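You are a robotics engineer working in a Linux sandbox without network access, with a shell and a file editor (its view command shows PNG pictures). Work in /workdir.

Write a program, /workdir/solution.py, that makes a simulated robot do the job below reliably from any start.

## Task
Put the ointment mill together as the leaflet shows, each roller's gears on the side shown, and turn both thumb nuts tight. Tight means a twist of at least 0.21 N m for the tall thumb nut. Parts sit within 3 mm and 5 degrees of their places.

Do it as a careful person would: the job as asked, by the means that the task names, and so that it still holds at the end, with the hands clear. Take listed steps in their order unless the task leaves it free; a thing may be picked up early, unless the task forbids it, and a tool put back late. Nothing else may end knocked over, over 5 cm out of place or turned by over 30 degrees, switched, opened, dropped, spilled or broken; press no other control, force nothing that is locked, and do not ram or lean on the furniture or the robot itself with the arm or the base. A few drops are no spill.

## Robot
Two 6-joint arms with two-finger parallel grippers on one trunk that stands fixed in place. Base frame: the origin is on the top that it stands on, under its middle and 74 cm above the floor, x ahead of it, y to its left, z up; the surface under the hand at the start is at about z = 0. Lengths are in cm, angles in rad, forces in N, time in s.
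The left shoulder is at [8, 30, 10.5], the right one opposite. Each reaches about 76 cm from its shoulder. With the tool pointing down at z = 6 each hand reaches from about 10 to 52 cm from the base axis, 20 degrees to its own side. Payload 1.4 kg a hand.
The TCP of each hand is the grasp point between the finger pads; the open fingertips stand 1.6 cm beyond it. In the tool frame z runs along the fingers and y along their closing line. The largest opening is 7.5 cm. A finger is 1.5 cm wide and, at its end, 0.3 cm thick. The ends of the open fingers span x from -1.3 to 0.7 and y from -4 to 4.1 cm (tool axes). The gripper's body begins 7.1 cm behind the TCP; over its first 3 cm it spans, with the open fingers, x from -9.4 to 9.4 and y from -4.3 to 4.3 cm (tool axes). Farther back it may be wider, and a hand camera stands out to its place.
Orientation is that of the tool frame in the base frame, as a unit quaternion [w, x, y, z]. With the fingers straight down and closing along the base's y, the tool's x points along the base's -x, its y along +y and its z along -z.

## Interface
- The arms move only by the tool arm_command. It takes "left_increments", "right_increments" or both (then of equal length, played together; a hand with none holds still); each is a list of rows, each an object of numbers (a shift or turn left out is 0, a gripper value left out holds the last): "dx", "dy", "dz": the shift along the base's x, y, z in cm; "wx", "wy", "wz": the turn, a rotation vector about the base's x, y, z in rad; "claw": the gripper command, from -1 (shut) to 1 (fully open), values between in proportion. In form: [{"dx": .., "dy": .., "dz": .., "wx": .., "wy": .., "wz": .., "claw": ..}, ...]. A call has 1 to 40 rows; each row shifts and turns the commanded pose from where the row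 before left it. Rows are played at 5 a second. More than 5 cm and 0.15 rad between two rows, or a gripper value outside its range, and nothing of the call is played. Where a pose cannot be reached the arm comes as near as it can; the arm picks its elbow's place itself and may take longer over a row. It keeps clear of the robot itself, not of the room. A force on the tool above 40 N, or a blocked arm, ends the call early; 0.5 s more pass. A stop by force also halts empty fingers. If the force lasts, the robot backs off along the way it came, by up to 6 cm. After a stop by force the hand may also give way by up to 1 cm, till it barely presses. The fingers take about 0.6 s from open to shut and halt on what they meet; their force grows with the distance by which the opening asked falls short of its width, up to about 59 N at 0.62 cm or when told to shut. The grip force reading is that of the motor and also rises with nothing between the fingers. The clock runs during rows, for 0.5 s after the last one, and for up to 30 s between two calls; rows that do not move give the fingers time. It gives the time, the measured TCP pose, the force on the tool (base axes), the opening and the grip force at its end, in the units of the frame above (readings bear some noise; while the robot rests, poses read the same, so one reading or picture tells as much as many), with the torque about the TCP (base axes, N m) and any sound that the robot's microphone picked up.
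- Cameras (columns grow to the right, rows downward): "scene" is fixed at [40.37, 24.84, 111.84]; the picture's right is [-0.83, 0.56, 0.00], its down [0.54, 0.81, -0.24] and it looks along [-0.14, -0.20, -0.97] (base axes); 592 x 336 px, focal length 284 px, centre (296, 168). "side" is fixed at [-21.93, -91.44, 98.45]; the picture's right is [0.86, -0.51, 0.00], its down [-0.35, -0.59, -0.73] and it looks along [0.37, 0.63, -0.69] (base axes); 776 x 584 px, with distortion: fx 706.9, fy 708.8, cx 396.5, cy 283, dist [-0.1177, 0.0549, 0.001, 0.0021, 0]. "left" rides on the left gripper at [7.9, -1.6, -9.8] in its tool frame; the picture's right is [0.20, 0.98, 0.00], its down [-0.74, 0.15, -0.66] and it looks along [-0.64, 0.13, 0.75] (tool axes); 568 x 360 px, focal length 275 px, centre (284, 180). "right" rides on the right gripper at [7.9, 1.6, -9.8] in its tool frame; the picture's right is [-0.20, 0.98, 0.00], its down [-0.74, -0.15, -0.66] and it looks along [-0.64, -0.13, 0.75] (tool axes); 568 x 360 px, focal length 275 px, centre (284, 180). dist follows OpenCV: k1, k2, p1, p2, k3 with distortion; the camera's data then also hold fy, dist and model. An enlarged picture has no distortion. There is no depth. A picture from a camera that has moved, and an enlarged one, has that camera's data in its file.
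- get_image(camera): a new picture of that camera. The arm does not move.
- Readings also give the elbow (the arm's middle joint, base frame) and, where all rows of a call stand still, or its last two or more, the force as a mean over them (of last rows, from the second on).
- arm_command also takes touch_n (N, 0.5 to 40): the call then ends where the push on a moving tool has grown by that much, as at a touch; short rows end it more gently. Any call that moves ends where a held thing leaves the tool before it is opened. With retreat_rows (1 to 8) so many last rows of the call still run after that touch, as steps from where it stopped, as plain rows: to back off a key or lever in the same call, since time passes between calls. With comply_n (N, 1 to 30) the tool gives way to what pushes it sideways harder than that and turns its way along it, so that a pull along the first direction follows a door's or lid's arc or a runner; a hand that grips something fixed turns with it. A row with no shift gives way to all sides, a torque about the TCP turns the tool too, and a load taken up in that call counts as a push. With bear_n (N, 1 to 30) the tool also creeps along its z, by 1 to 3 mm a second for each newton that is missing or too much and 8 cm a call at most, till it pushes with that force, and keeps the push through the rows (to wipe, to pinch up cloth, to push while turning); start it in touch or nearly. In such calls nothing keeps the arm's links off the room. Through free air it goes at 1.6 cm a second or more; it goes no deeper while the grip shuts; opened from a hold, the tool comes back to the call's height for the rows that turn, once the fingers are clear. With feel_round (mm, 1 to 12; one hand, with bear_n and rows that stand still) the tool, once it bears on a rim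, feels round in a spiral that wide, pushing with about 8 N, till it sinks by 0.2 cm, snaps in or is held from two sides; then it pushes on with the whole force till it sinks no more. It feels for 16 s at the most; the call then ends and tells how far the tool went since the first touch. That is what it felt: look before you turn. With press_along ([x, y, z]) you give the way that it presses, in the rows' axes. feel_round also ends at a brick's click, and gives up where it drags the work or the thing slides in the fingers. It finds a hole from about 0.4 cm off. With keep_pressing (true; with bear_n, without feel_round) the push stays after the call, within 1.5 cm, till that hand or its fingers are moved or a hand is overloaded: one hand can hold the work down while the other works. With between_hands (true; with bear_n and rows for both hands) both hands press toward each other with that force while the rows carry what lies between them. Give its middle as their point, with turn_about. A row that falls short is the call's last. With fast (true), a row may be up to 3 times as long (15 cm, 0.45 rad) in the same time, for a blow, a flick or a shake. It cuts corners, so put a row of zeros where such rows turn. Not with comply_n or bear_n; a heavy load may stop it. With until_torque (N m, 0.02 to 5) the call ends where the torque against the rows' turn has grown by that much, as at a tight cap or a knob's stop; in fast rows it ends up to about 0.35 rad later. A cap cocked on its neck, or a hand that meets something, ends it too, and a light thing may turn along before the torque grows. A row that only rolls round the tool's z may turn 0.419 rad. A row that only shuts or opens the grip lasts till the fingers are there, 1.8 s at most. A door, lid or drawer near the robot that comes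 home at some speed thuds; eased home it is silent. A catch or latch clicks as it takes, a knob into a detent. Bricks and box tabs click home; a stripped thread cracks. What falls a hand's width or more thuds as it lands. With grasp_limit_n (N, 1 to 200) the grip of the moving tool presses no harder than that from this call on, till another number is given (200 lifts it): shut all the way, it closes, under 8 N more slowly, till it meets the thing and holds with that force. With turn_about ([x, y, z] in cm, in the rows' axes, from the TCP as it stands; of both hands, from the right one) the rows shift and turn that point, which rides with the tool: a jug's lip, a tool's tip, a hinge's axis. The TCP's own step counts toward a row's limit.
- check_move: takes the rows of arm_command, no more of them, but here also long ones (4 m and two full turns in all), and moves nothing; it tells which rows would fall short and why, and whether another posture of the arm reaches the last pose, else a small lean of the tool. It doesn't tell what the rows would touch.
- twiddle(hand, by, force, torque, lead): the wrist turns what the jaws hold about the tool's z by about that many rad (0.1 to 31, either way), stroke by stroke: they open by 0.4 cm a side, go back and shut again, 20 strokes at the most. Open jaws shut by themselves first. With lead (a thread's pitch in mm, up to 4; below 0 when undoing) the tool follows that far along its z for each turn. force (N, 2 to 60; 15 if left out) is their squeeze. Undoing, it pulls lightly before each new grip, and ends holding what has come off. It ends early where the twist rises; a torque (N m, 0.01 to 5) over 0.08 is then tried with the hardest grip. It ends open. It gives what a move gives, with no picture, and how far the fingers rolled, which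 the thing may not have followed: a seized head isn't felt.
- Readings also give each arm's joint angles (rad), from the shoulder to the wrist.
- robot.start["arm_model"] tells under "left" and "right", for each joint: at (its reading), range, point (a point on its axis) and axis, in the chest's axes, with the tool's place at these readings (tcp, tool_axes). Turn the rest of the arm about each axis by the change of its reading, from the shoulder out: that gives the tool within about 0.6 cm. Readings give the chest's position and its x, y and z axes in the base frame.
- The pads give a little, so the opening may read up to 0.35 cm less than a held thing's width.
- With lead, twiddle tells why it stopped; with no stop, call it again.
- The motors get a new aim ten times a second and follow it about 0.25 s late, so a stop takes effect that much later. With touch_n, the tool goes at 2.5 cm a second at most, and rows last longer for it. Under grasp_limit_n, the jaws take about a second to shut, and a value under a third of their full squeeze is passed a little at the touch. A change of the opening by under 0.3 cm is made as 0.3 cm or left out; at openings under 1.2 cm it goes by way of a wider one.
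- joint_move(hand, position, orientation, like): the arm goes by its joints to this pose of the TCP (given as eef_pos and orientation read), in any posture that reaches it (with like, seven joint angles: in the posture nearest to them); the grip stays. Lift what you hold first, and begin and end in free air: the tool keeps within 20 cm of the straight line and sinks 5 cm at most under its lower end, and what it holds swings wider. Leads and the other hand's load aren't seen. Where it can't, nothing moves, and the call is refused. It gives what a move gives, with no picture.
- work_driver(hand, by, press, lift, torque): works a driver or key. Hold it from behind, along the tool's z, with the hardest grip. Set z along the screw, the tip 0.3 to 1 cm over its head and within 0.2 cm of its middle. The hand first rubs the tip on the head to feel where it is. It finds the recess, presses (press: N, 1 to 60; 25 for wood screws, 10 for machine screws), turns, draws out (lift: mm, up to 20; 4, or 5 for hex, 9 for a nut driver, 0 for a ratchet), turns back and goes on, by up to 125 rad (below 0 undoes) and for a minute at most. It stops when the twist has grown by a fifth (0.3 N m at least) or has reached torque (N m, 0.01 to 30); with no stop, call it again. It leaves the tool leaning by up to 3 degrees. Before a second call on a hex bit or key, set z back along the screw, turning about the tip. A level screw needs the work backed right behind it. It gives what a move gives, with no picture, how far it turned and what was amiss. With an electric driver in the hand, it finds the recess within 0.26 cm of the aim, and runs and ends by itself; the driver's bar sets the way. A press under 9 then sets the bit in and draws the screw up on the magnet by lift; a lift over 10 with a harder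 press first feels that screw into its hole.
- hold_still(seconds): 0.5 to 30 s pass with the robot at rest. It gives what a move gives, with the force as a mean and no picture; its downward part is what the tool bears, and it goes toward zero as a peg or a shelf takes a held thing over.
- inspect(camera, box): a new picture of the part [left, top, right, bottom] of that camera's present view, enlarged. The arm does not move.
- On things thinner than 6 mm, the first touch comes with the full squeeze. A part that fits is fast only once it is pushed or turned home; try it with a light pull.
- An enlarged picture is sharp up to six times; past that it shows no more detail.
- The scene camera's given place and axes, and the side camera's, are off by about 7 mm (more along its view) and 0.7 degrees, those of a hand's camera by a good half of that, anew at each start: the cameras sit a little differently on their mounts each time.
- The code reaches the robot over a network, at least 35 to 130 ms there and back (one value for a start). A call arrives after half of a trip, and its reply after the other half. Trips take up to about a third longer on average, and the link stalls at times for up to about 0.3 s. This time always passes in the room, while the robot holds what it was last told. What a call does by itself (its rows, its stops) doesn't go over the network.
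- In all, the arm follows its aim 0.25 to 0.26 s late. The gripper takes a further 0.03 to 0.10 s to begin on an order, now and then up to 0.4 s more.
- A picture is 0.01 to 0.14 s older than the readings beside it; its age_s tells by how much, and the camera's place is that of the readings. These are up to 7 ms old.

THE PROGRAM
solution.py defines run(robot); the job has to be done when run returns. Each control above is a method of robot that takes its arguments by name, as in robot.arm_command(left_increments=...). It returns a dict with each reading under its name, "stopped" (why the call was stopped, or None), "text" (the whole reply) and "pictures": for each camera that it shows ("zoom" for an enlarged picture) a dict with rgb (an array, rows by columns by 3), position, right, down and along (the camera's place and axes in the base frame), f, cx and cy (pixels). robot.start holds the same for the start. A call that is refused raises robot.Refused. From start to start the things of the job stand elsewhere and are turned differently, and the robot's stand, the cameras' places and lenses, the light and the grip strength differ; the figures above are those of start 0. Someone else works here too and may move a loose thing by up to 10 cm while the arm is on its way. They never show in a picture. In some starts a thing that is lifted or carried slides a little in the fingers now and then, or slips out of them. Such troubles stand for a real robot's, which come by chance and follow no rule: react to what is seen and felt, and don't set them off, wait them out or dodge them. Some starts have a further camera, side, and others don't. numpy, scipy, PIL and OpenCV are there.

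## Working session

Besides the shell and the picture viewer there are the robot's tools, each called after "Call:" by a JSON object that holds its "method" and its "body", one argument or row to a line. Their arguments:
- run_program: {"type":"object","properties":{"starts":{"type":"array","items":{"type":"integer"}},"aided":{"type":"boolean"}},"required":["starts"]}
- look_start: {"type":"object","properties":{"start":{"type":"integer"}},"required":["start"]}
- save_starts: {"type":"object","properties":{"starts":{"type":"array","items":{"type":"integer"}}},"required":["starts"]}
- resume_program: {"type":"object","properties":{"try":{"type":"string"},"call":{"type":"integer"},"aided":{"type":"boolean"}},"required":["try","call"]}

Start 0 reads:
clock: 0.0
left_eef_pos: [39.72, 29.27, 11.31]
left_orientation: [-0.007, -0.003, 1.0, -0.008]
left_ft_force: [0.8, -0.3, 0.3]
left_moment: [-0.01, -0.02, 0.05]
left_gripper_width: 7.5
left_gripper_force: 0.0
left_joint angles: [0.012, 0.44, 0.0, 1.337, 1.379, 1.555, 0.017]
left_elbow: [19.2, 29.8, 34.39]
right_eef_pos: [39.85, -29.34, 12.16]
right_orientation: [-0.009, 0.004, 1.0, 0.008]
right_ft_force: [-0.7, 0.2, -0.8]
right_moment: [-0.01, 0.02, -0.02]
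right_gripper_width: 7.5
right_gripper_force: 0.2
right_joint angles: [0.009, 0.45, 0.0, 1.288, 1.421, 1.555, 0.017]
right_elbow: [19.47, -29.91, 34.29]
chest position: [-0.0, -0.01, 10.49]
chest axes: [[1.0, 0.0, 0.0], [0.0, 1.0, 0.0], [0.0, 0.0, 1.0]]
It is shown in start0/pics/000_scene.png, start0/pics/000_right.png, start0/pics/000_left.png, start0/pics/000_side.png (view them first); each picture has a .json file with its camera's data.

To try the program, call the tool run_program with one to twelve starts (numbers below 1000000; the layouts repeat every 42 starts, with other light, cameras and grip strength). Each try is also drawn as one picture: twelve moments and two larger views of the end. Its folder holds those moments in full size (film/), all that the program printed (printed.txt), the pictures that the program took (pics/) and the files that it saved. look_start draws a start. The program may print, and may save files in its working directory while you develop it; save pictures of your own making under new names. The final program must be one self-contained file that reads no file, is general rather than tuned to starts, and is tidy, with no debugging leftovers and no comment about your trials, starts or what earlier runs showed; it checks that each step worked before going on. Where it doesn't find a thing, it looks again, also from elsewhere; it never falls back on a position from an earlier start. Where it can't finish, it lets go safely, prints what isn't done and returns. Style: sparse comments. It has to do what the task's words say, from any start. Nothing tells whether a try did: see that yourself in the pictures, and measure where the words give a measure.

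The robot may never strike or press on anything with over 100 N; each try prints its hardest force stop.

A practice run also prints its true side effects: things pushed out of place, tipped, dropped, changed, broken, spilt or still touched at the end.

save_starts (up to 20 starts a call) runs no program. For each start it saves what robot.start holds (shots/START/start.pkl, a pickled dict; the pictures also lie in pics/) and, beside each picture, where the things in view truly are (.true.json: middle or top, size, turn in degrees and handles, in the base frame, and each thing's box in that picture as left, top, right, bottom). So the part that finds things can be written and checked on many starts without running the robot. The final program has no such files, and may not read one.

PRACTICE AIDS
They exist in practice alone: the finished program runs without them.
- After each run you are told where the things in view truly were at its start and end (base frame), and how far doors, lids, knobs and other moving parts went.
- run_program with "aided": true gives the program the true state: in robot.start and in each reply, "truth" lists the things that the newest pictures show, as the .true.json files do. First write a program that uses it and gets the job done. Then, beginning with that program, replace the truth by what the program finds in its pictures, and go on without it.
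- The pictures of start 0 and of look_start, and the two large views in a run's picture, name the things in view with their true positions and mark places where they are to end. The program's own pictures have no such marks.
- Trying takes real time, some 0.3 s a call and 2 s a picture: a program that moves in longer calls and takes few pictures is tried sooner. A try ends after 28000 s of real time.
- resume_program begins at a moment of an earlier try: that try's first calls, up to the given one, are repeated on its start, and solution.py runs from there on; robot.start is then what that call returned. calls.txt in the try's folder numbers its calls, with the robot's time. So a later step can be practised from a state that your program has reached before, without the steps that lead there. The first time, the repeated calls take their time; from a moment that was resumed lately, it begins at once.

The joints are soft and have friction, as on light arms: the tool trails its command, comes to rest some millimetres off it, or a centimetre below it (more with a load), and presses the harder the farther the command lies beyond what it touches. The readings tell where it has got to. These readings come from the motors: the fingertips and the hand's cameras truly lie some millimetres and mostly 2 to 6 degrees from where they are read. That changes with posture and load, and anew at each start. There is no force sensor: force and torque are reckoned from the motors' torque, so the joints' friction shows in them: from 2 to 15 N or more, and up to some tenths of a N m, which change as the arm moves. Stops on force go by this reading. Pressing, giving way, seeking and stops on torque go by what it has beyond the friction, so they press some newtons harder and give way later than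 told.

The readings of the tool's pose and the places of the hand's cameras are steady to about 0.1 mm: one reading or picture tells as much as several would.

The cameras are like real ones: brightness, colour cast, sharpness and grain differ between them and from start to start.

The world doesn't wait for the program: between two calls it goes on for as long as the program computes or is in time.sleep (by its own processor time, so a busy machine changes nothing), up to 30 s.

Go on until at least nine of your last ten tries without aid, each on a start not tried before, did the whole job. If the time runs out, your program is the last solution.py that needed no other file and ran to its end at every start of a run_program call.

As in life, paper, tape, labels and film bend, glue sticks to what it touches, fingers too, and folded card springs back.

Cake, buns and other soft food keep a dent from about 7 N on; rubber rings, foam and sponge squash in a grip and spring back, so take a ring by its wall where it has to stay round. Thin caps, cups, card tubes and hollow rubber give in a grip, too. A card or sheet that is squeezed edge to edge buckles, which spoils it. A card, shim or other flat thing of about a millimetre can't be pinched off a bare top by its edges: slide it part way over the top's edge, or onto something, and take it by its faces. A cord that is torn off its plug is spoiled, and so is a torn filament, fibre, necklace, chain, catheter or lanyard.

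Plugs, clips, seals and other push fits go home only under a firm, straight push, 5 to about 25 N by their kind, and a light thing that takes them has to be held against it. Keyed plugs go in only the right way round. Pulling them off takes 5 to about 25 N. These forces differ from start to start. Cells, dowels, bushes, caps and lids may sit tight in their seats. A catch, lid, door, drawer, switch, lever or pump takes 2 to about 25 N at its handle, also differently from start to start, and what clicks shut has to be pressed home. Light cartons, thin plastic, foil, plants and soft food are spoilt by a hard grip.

```bash
cd /workdir; ls -laR . | head -50; cat start0/pics/*.json; nproc; free -g; python3 -c "import cv2, scipy, numpy; print(cv2.__version__, scipy.__version__, numpy.__version__)"; pip list 2>/dev/null
```

```text
.:
total 16
drwxr-xr-x  4 agent agent 4096 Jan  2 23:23 .
drwxr-xr-x 22 root  root  4096 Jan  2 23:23 ..
drwxr-xr-x  2 agent agent 4096 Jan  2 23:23 pics
drwxr-xr-x  3 agent agent 4096 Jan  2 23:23 start0

./pics:
total 8
drwxr-xr-x 2 agent agent 4096 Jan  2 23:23 .
drwxr-xr-x 4 agent agent 4096 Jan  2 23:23 ..

./start0:
total 12
drwxr-xr-x 3 agent agent 4096 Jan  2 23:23 .
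drwxr-xr-x 4 agent agent 4096 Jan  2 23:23 ..
drwxr-xr-x 2 agent agent 4096 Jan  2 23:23 pics

./start0/pics:
total 1340
drwxr-xr-x 2 agent agent   4096 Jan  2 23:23 .
drwxr-xr-x 3 agent agent   4096 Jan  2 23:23 ..
-rw-r--r-- 1 agent agent    195 Jan  1  1970 000_left.json
-rw-r--r-- 1 agent agent 282608 Jan  1  1970 000_left.png
-rw-r--r-- 1 agent agent    196 Jan  1  1970 000_right.json
-rw-r--r-- 1 agent agent 209427 Jan  1  1970 000_right.png
-rw-r--r-- 1 agent agent    191 Jan  1  1970 000_scene.json
-rw-r--r-- 1 agent agent 311940 Jan  1  1970 000_scene.png
-rw-r--r-- 1 agent agent    271 Jan  1  1970 000_side.json
-rw-r--r-- 1 agent agent 536364 Jan  1  1970 000_side.png
{"position": [31.93, 27.79, 21.28], "right": [-0.2067, 0.9783, -0.0126], "down": [0.7466, 0.1661, 0.6441], "along": [0.6323, 0.1237, -0.7648], "f": 275.0, "cx": 284.0, "cy": 180.0, "age_s": 0.02}{"position": [32.21, -27.79, 22.17], "right": [0.2122, 0.9771, 0.012], "down": [0.7481, -0.1704, 0.6413], "along": [0.6287, -0.1271, -0.7672], "f": 275.0, "cx": 284.0, "cy": 180.0, "age_s": 0.044}{"position": [40.37, 24.84, 111.84], "right": [-0.8312, 0.556, 0.0], "down": [0.5394, 0.8063, -0.243], "along": [-0.1351, -0.202, -0.97], "f": 283.8, "cx": 296.0, "cy": 168.0, "age_s": 0.049}{"position": [-21.93, -91.44, 98.45], "right": [0.8625, -0.5061, 0.0], "down": [-0.348, -0.5931, -0.726], "along": [0.3674, 0.6262, -0.6877], "f": 706.9, "cx": 396.5, "cy": 283.0, "fy": 708.8, "dist": [-0.1177, 0.0549, 0.001, 0.0021, 0], "model": "radial", "age_s": 0.04}2
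               total        used        free      shared  buff/cache   available
Mem:               3           0           3           0           0           3
Swap:              0           0           0
4.12.0 1.16.1 2.3.5
```

View /workdir/start0/pics/000_scene.png

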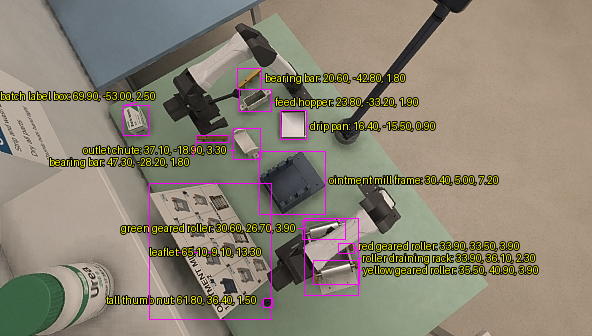

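View /workdir/start0/pics/000_right.png

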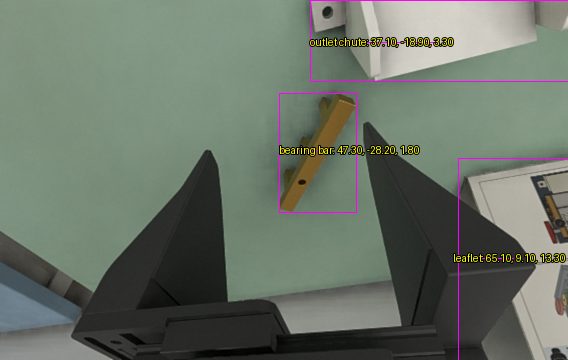

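View /workdir/start0/pics/000_left.png

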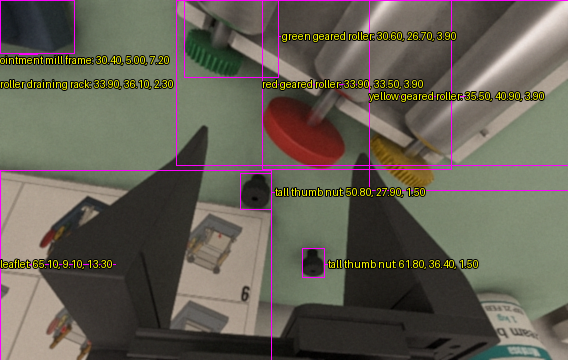

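View /workdir/start0/pics/000_side.png

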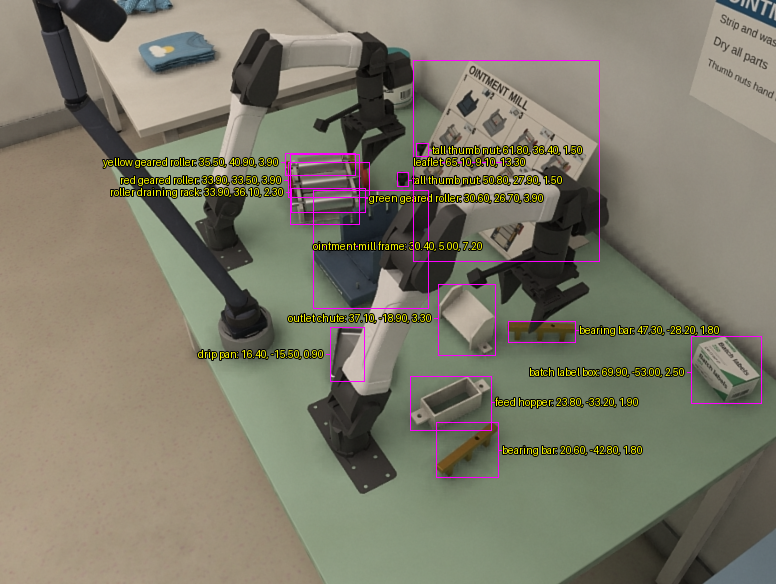

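Call:
{"method": "save_starts", "body": {
  "starts": [0,1,2,3,4,5,6,7,8,9,10,11,12,13,14,15,16,17,18,19]
}}

```text
shots/0: start.pkl, pics/000_scene.true.json, pics/000_right.true.json, pics/000_left.true.json, pics/000_side.true.json
shots/1: start.pkl, pics/000_scene.true.json, pics/000_right.true.json, pics/000_left.true.json, pics/000_side.true.json
shots/2: start.pkl, pics/000_scene.true.json, pics/000_right.true.json, pics/000_left.true.json, pics/000_side.true.json
shots/3: start.pkl, pics/000_scene.true.json, pics/000_right.true.json, pics/000_left.true.json, pics/000_side.true.json
shots/4: start.pkl, pics/000_scene.true.json, pics/000_right.true.json, pics/000_left.true.json, pics/000_side.true.json
shots/5: start.pkl, pics/000_scene.true.json, pics/000_right.true.json, pics/000_left.true.json, pics/000_side.true.json
shots/6: start.pkl, pics/000_scene.true.json, pics/000_right.true.json, pics/000_left.true.json, pics/000_side.true.json
shots/7: start.pkl, pics/000_scene.true.json, pics/000_right.true.json, pics/000_left.true.json, pics/000_side.true.json
shots/8: start.pkl, pics/000_scene.true.json, pics/000_right.true.json, pics/000_left.true.json, pics/000_side.true.json
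shots/9: start.pkl, pics/000_scene.true.json, pics/000_right.true.json, pics/000_left.true.json, pics/000_side.true.json
shots/10: start.pkl, pics/000_scene.true.json, pics/000_right.true.json, pics/000_left.true.json, pics/000_side.true.json
shots/11: start.pkl, pics/000_scene.true.json, pics/000_right.true.json, pics/000_left.true.json, pics/000_side.true.json
shots/12: start.pkl, pics/000_scene.true.json, pics/000_right.true.json, pics/000_left.true.json, pics/000_side.true.json
shots/13: start.pkl, pics/000_scene.true.json, pics/000_right.true.json, pics/000_left.true.json, pics/000_side.true.json
shots/14: start.pkl, pics/000_scene.true.json, pics/000_right.true.json, pics/000_left.true.json, pics/000_side.true.json
shots/15: start.pkl, pics/000_scene.true.json, pics/000_right.true.json, pics/000_left.true.json, pics/000_side.true.json
shots/16: start.pkl, pics/000_scene.true.json, pics/000_right.true.json, pics/000_left.true.json, pics/000_side.true.json
shots/17: start.pkl, pics/000_scene.true.json, pics/000_right.true.json, pics/000_left.true.json, pics/000_side.true.json
shots/18: start.pkl, pics/000_scene.true.json, pics/000_right.true.json, pics/000_left.true.json, pics/000_side.true.json
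shots/19: start.pkl, pics/000_scene.true.json, pics/000_right.true.json, pics/000_left.true.json, pics/000_side.true.json
```

Call:
{"method": "look_start", "body": {
  "start": 1
}}

```text
clock: 0.0
left_eef_pos: [39.9, 29.34, 11.2]
left_orientation: [-0.003, -0.004, 1.0, -0.007]
left_ft_force: [-0.7, 0.0, 0.1]
left_moment: [-0.01, -0.01, 0.06]
left_gripper_width: 7.5
left_gripper_force: 0.1
left_joint angles: [0.01, 0.442, 0.0, 1.337, 1.372, 1.557, 0.019]
left_elbow: [19.3, 29.9, 34.4]
right_eef_pos: [39.74, -29.34, 12.04]
right_orientation: [-0.012, 0.003, 1.0, 0.008]
right_ft_force: [-0.1, -0.6, -0.3]
right_moment: [-0.03, -0.02, -0.02]
right_gripper_width: 7.5
right_gripper_force: 0.0
right_joint angles: [0.01, 0.452, 0.0, 1.292, 1.422, 1.555, 0.016]
right_elbow: [19.48, -29.9, 34.3]
chest position: [0.0, 0.0, 10.49]
chest axes: [[1.0, 0.0, 0.0], [0.0, 1.0, 0.0], [0.0, 0.0, 1.0]]
pictures: runs/002_start1/pics/000_scene.png, runs/002_start1/pics/000_right.png, runs/002_start1/pics/000_left.png, runs/002_start1/pics/000_side.png
```

```bash
cd /workdir; ls -la shots/0 shots/0/pics; cat shots/0/pics/000_scene.true.json; echo; cat shots/0/pics/000_side.true.json; python3 -c "
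import pickle
d=pickle.load(open('shots/0/start.pkl','rb'))
for k,v in d.items():
    if k=='pictures':
        for c,p in v.items(): print(c,{a:(b if a!='rgb' else b.shape) for a,b in p.items()})
    else: print(k,v)
"
```

```text
shots/0:
total 3128
drwxr-xr-x  3 agent agent    4096 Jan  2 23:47 .
drwxr-xr-x 22 agent agent    4096 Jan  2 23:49 ..
drwxr-xr-x  2 agent agent    4096 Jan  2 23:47 pics
-rw-r--r--  1 agent agent 3188340 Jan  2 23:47 start.pkl

shots/0/pics:
total 1352
drwxr-xr-x 2 agent agent   4096 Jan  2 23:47 .
drwxr-xr-x 3 agent agent   4096 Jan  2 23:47 ..
-rw-r--r-- 1 agent agent    195 Jan  1  1970 000_left.json
-rw-r--r-- 1 agent agent 280510 Jan  1  1970 000_left.png
-rw-r--r-- 1 agent agent   2136 Jan  1  1970 000_left.true.json
-rw-r--r-- 1 agent agent    196 Jan  1  1970 000_right.json
-rw-r--r-- 1 agent agent 217839 Jan  1  1970 000_right.png
-rw-r--r-- 1 agent agent   2004 Jan  1  1970 000_right.true.json
-rw-r--r-- 1 agent agent    191 Jan  1  1970 000_scene.json
-rw-r--r-- 1 agent agent 298219 Jan  1  1970 000_scene.png
-rw-r--r-- 1 agent agent   2295 Jan  1  1970 000_scene.true.json
-rw-r--r-- 1 agent agent    271 Jan  1  1970 000_side.json
-rw-r--r-- 1 agent agent 538431 Jan  1  1970 000_side.png
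-rw-r--r-- 1 agent agent   2326 Jan  1  1970 000_side.true.json
{"time_s": 0.0, "things": [{"name": "drip pan", "centre": [16.4, -15.5, 0.9], "size": [10.6, 12.2, 1.8], "yaw": -34.0, "tilt": 0, "foot_top_z": [0.0, 1.8], "box": [280, 110, 306, 139]}, {"name": "outlet chute", "centre": [37.1, -18.9, 3.3], "size": [14.8, 5.8, 6.6], "yaw": -88.0, "tilt": 0, "foot_top_z": [0.0, 6.6], "box": [233, 128, 260, 159]}, {"name": "feed hopper", "centre": [23.8, -33.2, 1.9], "size": [14.8, 4.4, 3.8], "yaw": -1.0, "tilt": 0, "foot_top_z": [0.0, 3.8], "box": [239, 89, 271, 111]}, {"name": "bearing bar", "centre": [20.6, -42.8, 1.8], "size": [1.4, 12.4, 3.6], "yaw": -80.0, "tilt": 0, "foot_top_z": [0.0, 3.6], "box": [237, 68, 261, 89]}, {"name": "bearing bar", "centre": [47.3, -28.2, 1.8], "size": [1.4, 12.4, 3.6], "yaw": -123.0, "tilt": 0, "foot_top_z": [0.0, 3.6], "box": [196, 135, 228, 142]}, {"name": "red geared roller", "centre": [33.9, 33.5, 3.9], "size": [18.4, 6.4, 6.4], "yaw": -19.0, "tilt": 15, "foot_top_z": [0.0, 7.8], "box": [338, 243, 354, 253]}, {"name": "yellow geared roller", "centre": [35.5, 40.9, 3.9], "size": [16.6, 5.1, 5.1], "yaw": -19.0, "tilt": 15, "foot_top_z": [0.8, 7.0], "box": [313, 260, 359, 284]}, {"name": "green geared roller", "centre": [30.6, 26.7, 3.9], "size": [16.6, 4.1, 4.1], "yaw": -19.0, "tilt": 15, "foot_top_z": [1.4, 6.4], "box": [302, 220, 345, 239]}, {"name": "tall thumb nut", "centre": [50.8, 27.9, 1.5], "size": [2.8, 2.7, 2.9], "yaw": -26.0, "tilt": 0, "foot_top_z": [0.0, 2.9]}, {"name": "tall thumb nut", "centre": [61.8, 36.4, 1.5], "size": [2.8, 2.7, 2.9], "yaw": -127.0, "tilt": 0, "foot_top_z": [0.0, 2.9], "box": [263, 298, 272, 307]}, {"name": "roller draining rack", "centre": [33.9, 36.1, 2.3], "size": [14.0, 24.9, 4.5], "yaw": -19.0, "tilt":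 0, "foot_top_z": [0.0, 4.5], "box": [304, 218, 358, 295]}, {"name": "ointment mill frame", "centre": [30.4, 5.0, 7.2], "size": [17.0, 20.2, 14.3], "yaw": -90.0, "tilt": 0, "foot_top_z": [0.0, 14.3], "box": [259, 151, 325, 214]}, {"name": "leaflet", "centre": [65.1, 9.1, 13.3], "size": [42.0, 19.3, 26.5], "yaw": -89.0, "tilt": 0, "foot_top_z": [0.0, 26.5], "box": [149, 183, 271, 319]}, {"name": "batch label box", "centre": [69.9, -53.0, 2.5], "size": [10.0, 6.0, 5.0], "yaw": -102.0, "tilt": 0, "foot_top_z": [0.0, 5.0], "box": [123, 105, 149, 135]}]}
{"time_s": 0.0, "things": [{"name": "drip pan", "centre": [16.4, -15.5, 0.9], "size": [10.6, 12.2, 1.8], "yaw": -34.0, "tilt": 0, "foot_top_z": [0.0, 1.8], "box": [330, 327, 364, 381]}, {"name": "outlet chute", "centre": [37.1, -18.9, 3.3], "size": [14.8, 5.8, 6.6], "yaw": -88.0, "tilt": 0, "foot_top_z": [0.0, 6.6], "box": [438, 284, 495, 355]}, {"name": "feed hopper", "centre": [23.8, -33.2, 1.9], "size": [14.8, 4.4, 3.8], "yaw": -1.0, "tilt": 0, "foot_top_z": [0.0, 3.8], "box": [410, 376, 491, 430]}, {"name": "bearing bar", "centre": [20.6, -42.8, 1.8], "size": [1.4, 12.4, 3.6], "yaw": -80.0, "tilt": 0, "foot_top_z": [0.0, 3.6], "box": [436, 422, 498, 477]}, {"name": "bearing bar", "centre": [47.3, -28.2, 1.8], "size": [1.4, 12.4, 3.6], "yaw": -123.0, "tilt": 0, "foot_top_z": [0.0, 3.6], "box": [508, 321, 575, 342]}, {"name": "red geared roller", "centre": [33.9, 33.5, 3.9], "size": [18.4, 6.4, 6.4], "yaw": -19.0, "tilt": 15, "foot_top_z": [0.0, 7.8], "box": [288, 162, 369, 197]}, {"name": "yellow geared roller", "centre": [35.5, 40.9, 3.9], "size": [16.6, 5.1, 5.1], "yaw": -19.0, "tilt": 15, "foot_top_z": [0.8, 7.0], "box": [285, 153, 355, 175]}, {"name": "green geared roller", "centre": [30.6, 26.7, 3.9], "size": [16.6, 4.1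, 4.1], "yaw": -19.0, "tilt": 15, "foot_top_z": [1.4, 6.4], "box": [291, 188, 365, 212]}, {"name": "tall thumb nut", "centre": [50.8, 27.9, 1.5], "size": [2.8, 2.7, 2.9], "yaw": -26.0, "tilt": 0, "foot_top_z": [0.0, 2.9], "box": [397, 172, 408, 186]}, {"name": "tall thumb nut", "centre": [61.8, 36.4, 1.5], "size": [2.8, 2.7, 2.9], "yaw": -127.0, "tilt": 0, "foot_top_z": [0.0, 2.9], "box": [416, 143, 428, 156]}, {"name": "roller draining rack", "centre": [33.9, 36.1, 2.3], "size": [14.0, 24.9, 4.5], "yaw": -19.0, "tilt": 0, "foot_top_z": [0.0, 4.5], "box": [290, 154, 359, 224]}, {"name": "ointment mill frame", "centre": [30.4, 5.0, 7.2], "size": [17.0, 20.2, 14.3], "yaw": -90.0, "tilt": 0, "foot_top_z": [0.0, 14.3], "box": [313, 190, 428, 308]}, {"name": "leaflet", "centre": [65.1, 9.1, 13.3], "size": [42.0, 19.3, 26.5], "yaw": -89.0, "tilt": 0, "foot_top_z": [0.0, 26.5], "box": [413, 60, 599, 261]}, {"name": "batch label box", "centre": [69.9, -53.0, 2.5], "size": [10.0, 6.0, 5.0], "yaw": -102.0, "tilt": 0, "foot_top_z": [0.0, 5.0], "box": [691, 336, 761, 403]}]}stopped None
text clock: 0.0
left_eef_pos: [39.72, 29.27, 11.31]
left_orientation: [-0.007, -0.003, 1.0, -0.008]
left_ft_force: [0.8, -0.3, 0.3]
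left_moment: [-0.01, -0.02, 0.05]
left_gripper_width: 7.5
left_gripper_force: 0.0
left_joint angles: [0.012, 0.44, 0.0, 1.337, 1.379, 1.555, 0.017]
left_elbow: [19.2, 29.8, 34.39]
right_eef_pos: [39.85, -29.34, 12.16]
right_orientation: [-0.009, 0.004, 1.0, 0.008]
right_ft_force: [-0.7, 0.2, -0.8]
right_moment: [-0.01, 0.02, -0.02]
right_gripper_width: 7.5
right_gripper_force: 0.2
right_joint angles: [0.009, 0.45, 0.0, 1.288, 1.421, 1.555, 0.017]
right_elbow: [19.47, -29.91, 34.29]
chest position: [-0.0, -0.01, 10.49]
chest axes: [[1.0, 0.0, 0.0], [0.0, 1.0, 0.0], [0.0, 0.0, 1.0]]
clock 0.0
left_eef_pos [39.72, 29.27, 11.31]
left_orientation [-0.007, -0.003, 1.0, -0.008]
left_ft_force [0.8, -0.3, 0.3]
left_moment [-0.01, -0.02, 0.05]
left_gripper_width 7.5
left_gripper_force 0.0
left_joint angles [0.012, 0.44, 0.0, 1.337, 1.379, 1.555, 0.017]
left_elbow [19.2, 29.8, 34.39]
right_eef_pos [39.85, -29.34, 12.16]
right_orientation [-0.009, 0.004, 1.0, 0.008]
right_ft_force [-0.7, 0.2, -0.8]
right_moment [-0.01, 0.02, -0.02]
right_gripper_width 7.5
right_gripper_force 0.2
right_joint angles [0.009, 0.45, 0.0, 1.288, 1.421, 1.555, 0.017]
right_elbow [19.47, -29.91, 34.29]
chest position [-0.0, -0.01, 10.49]
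chest axes [[1.0, 0.0, 0.0], [0.0, 1.0, 0.0], [0.0, 0.0, 1.0]]
scene {'position': array([ 40.37,  24.84, 111.84]), 'right': array([-0.8312,  0.556 ,  0.    ]), 'down': array([ 0.5394,  0.8063, -0.243 ]), 'along': array([-0.1351, -0.202 , -0.97  ]), 'f': 283.8, 'cx': 296.0, 'cy': 168.0, 'age_s': 0.049, 'rgb': (336, 592, 3)}
right {'position': array([ 32.21, -27.79,  22.17]), 'right': array([0.2122, 0.9771, 0.012 ]), 'down': array([ 0.7481, -0.1704,  0.6413]), 'along': array([ 0.6287, -0.1271, -0.7672]), 'f': 275.0, 'cx': 284.0, 'cy': 180.0, 'age_s': 0.044, 'rgb': (360, 568, 3)}
left {'position': array([31.93, 27.79, 21.28]), 'right': array([-0.2067,  0.9783, -0.0126]), 'down': array([0.7466, 0.1661, 0.6441]), 'along': array([ 0.6323,  0.1237, -0.7648]), 'f': 275.0, 'cx': 284.0, 'cy': 180.0, 'age_s': 0.02, 'rgb': (360, 568, 3)}
side {'position': array([-21.93, -91.44,  98.45]), 'right': array([ 0.8625, -0.5061,  0.    ]), 'down': array([-0.348 , -0.5931, -0.726 ]), 'along': array([ 0.3674,  0.6262, -0.6877]), 'f': 706.9, 'cx': 396.5, 'cy': 283.0, 'fy': 708.8, 'dist': array([-0.1177,  0.0549,  0.001 ,  0.0021,  0.    ]), 'model': 'radial', 'age_s': 0.04, 'rgb': (584, 776, 3)}
arm_model {'left': {'at': [0.01169, 0.43947, 0.0, 1.33657, 1.37898, 1.55491, 0.01693], 'range': [[-2.58309, 3.01942], [-1.53589, 2.05949], [0.0, 0.0], [0.03491, 3.05433], [-1.53589, 1.53589], [0.03491, 3.10669], [-2.05949, 2.05949]], 'point': [[6.0, 30.0, -4.09], [8.0, 29.97, 0.0], [8.0, 29.97, 0.0], [19.23, 29.84, 23.9], [44.44, 29.55, 24.78], [48.29, 29.5, 17.32], [44.29, 29.49, 13.85]], 'axis': [[0.0, 0.0, -1.0], [0.0117, 0.9999, 0.0], [0.0, 0.0, 0.0], [0.0117, 0.9999, 0.0], [0.0117, 0.9999, 0.0], [0.9998, -0.0117, -0.0134], [0.0135, 0.0158, 0.9998]], 'slides': [False, False, False, False, False, False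, False], 'tcp': [39.71, 29.26, 0.81], 'tool_axes': [[-0.9999, -0.0051, 0.0136], [-0.0053, 0.9999, -0.0157], [-0.0135, -0.0158, -0.9998]]}, 'right': {'at': [0.00942, 0.45047, 0.0, 1.28788, 1.42035, 1.55456, 0.01693], 'range': [[-2.58309, 3.01942], [-1.53589, 2.05949], [0.0, 0.0], [0.03491, 3.05433], [-1.53589, 1.53589], [0.03491, 3.10669], [-2.05949, 2.05949]], 'point': [[6.0, -30.0, -4.09], [8.0, -29.98, 0.0], [8.0, -29.98, 0.0], [19.49, -29.87, 23.77], [44.65, -29.63, 25.6], [48.47, -29.6, 18.14], [44.46, -29.58, 14.67]], 'axis': [[0.0, 0.0, 1.0], [-0.0095, 1.0, 0.0], [0.0, 0.0, 0.0], [-0.0095, 1.0, 0.0], [-0.0095, 1.0, 0.0], [-0.9998, -0.0095, 0.0171], [-0.0172, 0.016, -0.9997]], 'slides': [False, False, False, False, False, False, False], 'tcp': [39.84, -29.34, 1.65], 'tool_axes': [[-0.9998, 0.0074, 0.0173], [0.0077, 0.9998, 0.0159], [-0.0172, 0.016, -0.9997]]}}
```

View /workdir/runs/002_start1/pics/000_side.png

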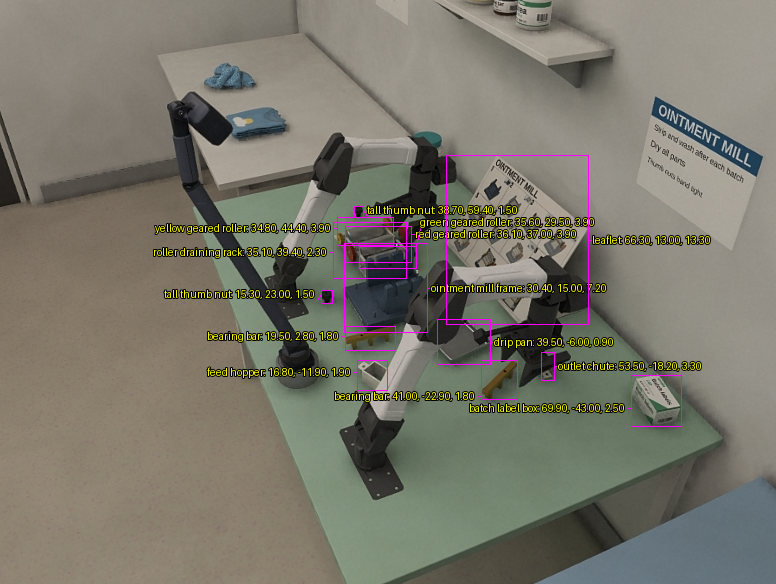

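Call:
{"method": "save_starts", "body": {
  "starts": [20,21,22,23,24,25,26,27,28,29,30,31,32,33,34,35,36,37,38,39]
}}

```text
shots/20: start.pkl, pics/000_scene.true.json, pics/000_right.true.json, pics/000_left.true.json, pics/000_side.true.json
shots/21: start.pkl, pics/000_scene.true.json, pics/000_right.true.json, pics/000_left.true.json, pics/000_side.true.json
shots/22: start.pkl, pics/000_scene.true.json, pics/000_right.true.json, pics/000_left.true.json, pics/000_side.true.json
shots/23: start.pkl, pics/000_scene.true.json, pics/000_right.true.json, pics/000_left.true.json, pics/000_side.true.json
shots/24: start.pkl, pics/000_scene.true.json, pics/000_right.true.json, pics/000_left.true.json, pics/000_side.true.json
shots/25: start.pkl, pics/000_scene.true.json, pics/000_right.true.json, pics/000_left.true.json, pics/000_side.true.json
shots/26: start.pkl, pics/000_scene.true.json, pics/000_right.true.json, pics/000_left.true.json, pics/000_side.true.json
shots/27: start.pkl, pics/000_scene.true.json, pics/000_right.true.json, pics/000_left.true.json, pics/000_side.true.json
shots/28: start.pkl, pics/000_scene.true.json, pics/000_right.true.json, pics/000_left.true.json, pics/000_side.true.json
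shots/29: start.pkl, pics/000_scene.true.json, pics/000_right.true.json, pics/000_left.true.json, pics/000_side.true.json
shots/30: start.pkl, pics/000_scene.true.json, pics/000_right.true.json, pics/000_left.true.json, pics/000_side.true.json
shots/31: start.pkl, pics/000_scene.true.json, pics/000_right.true.json, pics/000_left.true.json, pics/000_side.true.json
shots/32: start.pkl, pics/000_scene.true.json, pics/000_right.true.json, pics/000_left.true.json, pics/000_side.true.json
shots/33: start.pkl, pics/000_scene.true.json, pics/000_right.true.json, pics/000_left.true.json, pics/000_side.true.json
shots/34: start.pkl, pics/000_scene.true.json, pics/000_right.true.json, pics/000_left.true.json, pics/000_side.true.json
shots/35: start.pkl, pics/000_scene.true.json, pics/000_right.true.json, pics/000_left.true.json, pics/000_side.true.json
shots/36: start.pkl, pics/000_scene.true.json, pics/000_right.true.json, pics/000_left.true.json, pics/000_side.true.json
shots/37: start.pkl, pics/000_scene.true.json, pics/000_right.true.json, pics/000_left.true.json, pics/000_side.true.json
shots/38: start.pkl, pics/000_scene.true.json, pics/000_right.true.json, pics/000_left.true.json, pics/000_side.true.json
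shots/39: start.pkl, pics/000_scene.true.json, pics/000_right.true.json, pics/000_left.true.json, pics/000_side.true.json
```

Call:
{"method": "save_starts", "body": {
  "starts": [40,41,42,43,44,45,46,47,48,49,50,51,52,53,54,55,56,57,58,59]
}}

```text
shots/40: start.pkl, pics/000_scene.true.json, pics/000_right.true.json, pics/000_left.true.json, pics/000_side.true.json
shots/41: start.pkl, pics/000_scene.true.json, pics/000_right.true.json, pics/000_left.true.json, pics/000_side.true.json
shots/42: start.pkl, pics/000_scene.true.json, pics/000_right.true.json, pics/000_left.true.json, pics/000_side.true.json
shots/43: start.pkl, pics/000_scene.true.json, pics/000_right.true.json, pics/000_left.true.json, pics/000_side.true.json
shots/44: start.pkl, pics/000_scene.true.json, pics/000_right.true.json, pics/000_left.true.json, pics/000_side.true.json
shots/45: start.pkl, pics/000_scene.true.json, pics/000_right.true.json, pics/000_left.true.json, pics/000_side.true.json
shots/46: start.pkl, pics/000_scene.true.json, pics/000_right.true.json, pics/000_left.true.json, pics/000_side.true.json
shots/47: start.pkl, pics/000_scene.true.json, pics/000_right.true.json, pics/000_left.true.json, pics/000_side.true.json
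shots/48: start.pkl, pics/000_scene.true.json, pics/000_right.true.json, pics/000_left.true.json, pics/000_side.true.json
shots/49: start.pkl, pics/000_scene.true.json, pics/000_right.true.json, pics/000_left.true.json, pics/000_side.true.json
shots/50: start.pkl, pics/000_scene.true.json, pics/000_right.true.json, pics/000_left.true.json, pics/000_side.true.json
shots/51: start.pkl, pics/000_scene.true.json, pics/000_right.true.json, pics/000_left.true.json, pics/000_side.true.json
shots/52: start.pkl, pics/000_scene.true.json, pics/000_right.true.json, pics/000_left.true.json, pics/000_side.true.json
shots/53: start.pkl, pics/000_scene.true.json, pics/000_right.true.json, pics/000_left.true.json, pics/000_side.true.json
shots/54: start.pkl, pics/000_scene.true.json, pics/000_right.true.json, pics/000_left.true.json, pics/000_side.true.json
shots/55: start.pkl, pics/000_scene.true.json, pics/000_right.true.json, pics/000_left.true.json, pics/000_side.true.json
shots/56: start.pkl, pics/000_scene.true.json, pics/000_right.true.json, pics/000_left.true.json, pics/000_side.true.json
shots/57: start.pkl, pics/000_scene.true.json, pics/000_right.true.json, pics/000_left.true.json, pics/000_side.true.json
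shots/58: start.pkl, pics/000_scene.true.json, pics/000_right.true.json, pics/000_left.true.json, pics/000_side.true.json
shots/59: start.pkl, pics/000_scene.true.json, pics/000_right.true.json, pics/000_left.true.json, pics/000_side.true.json
```

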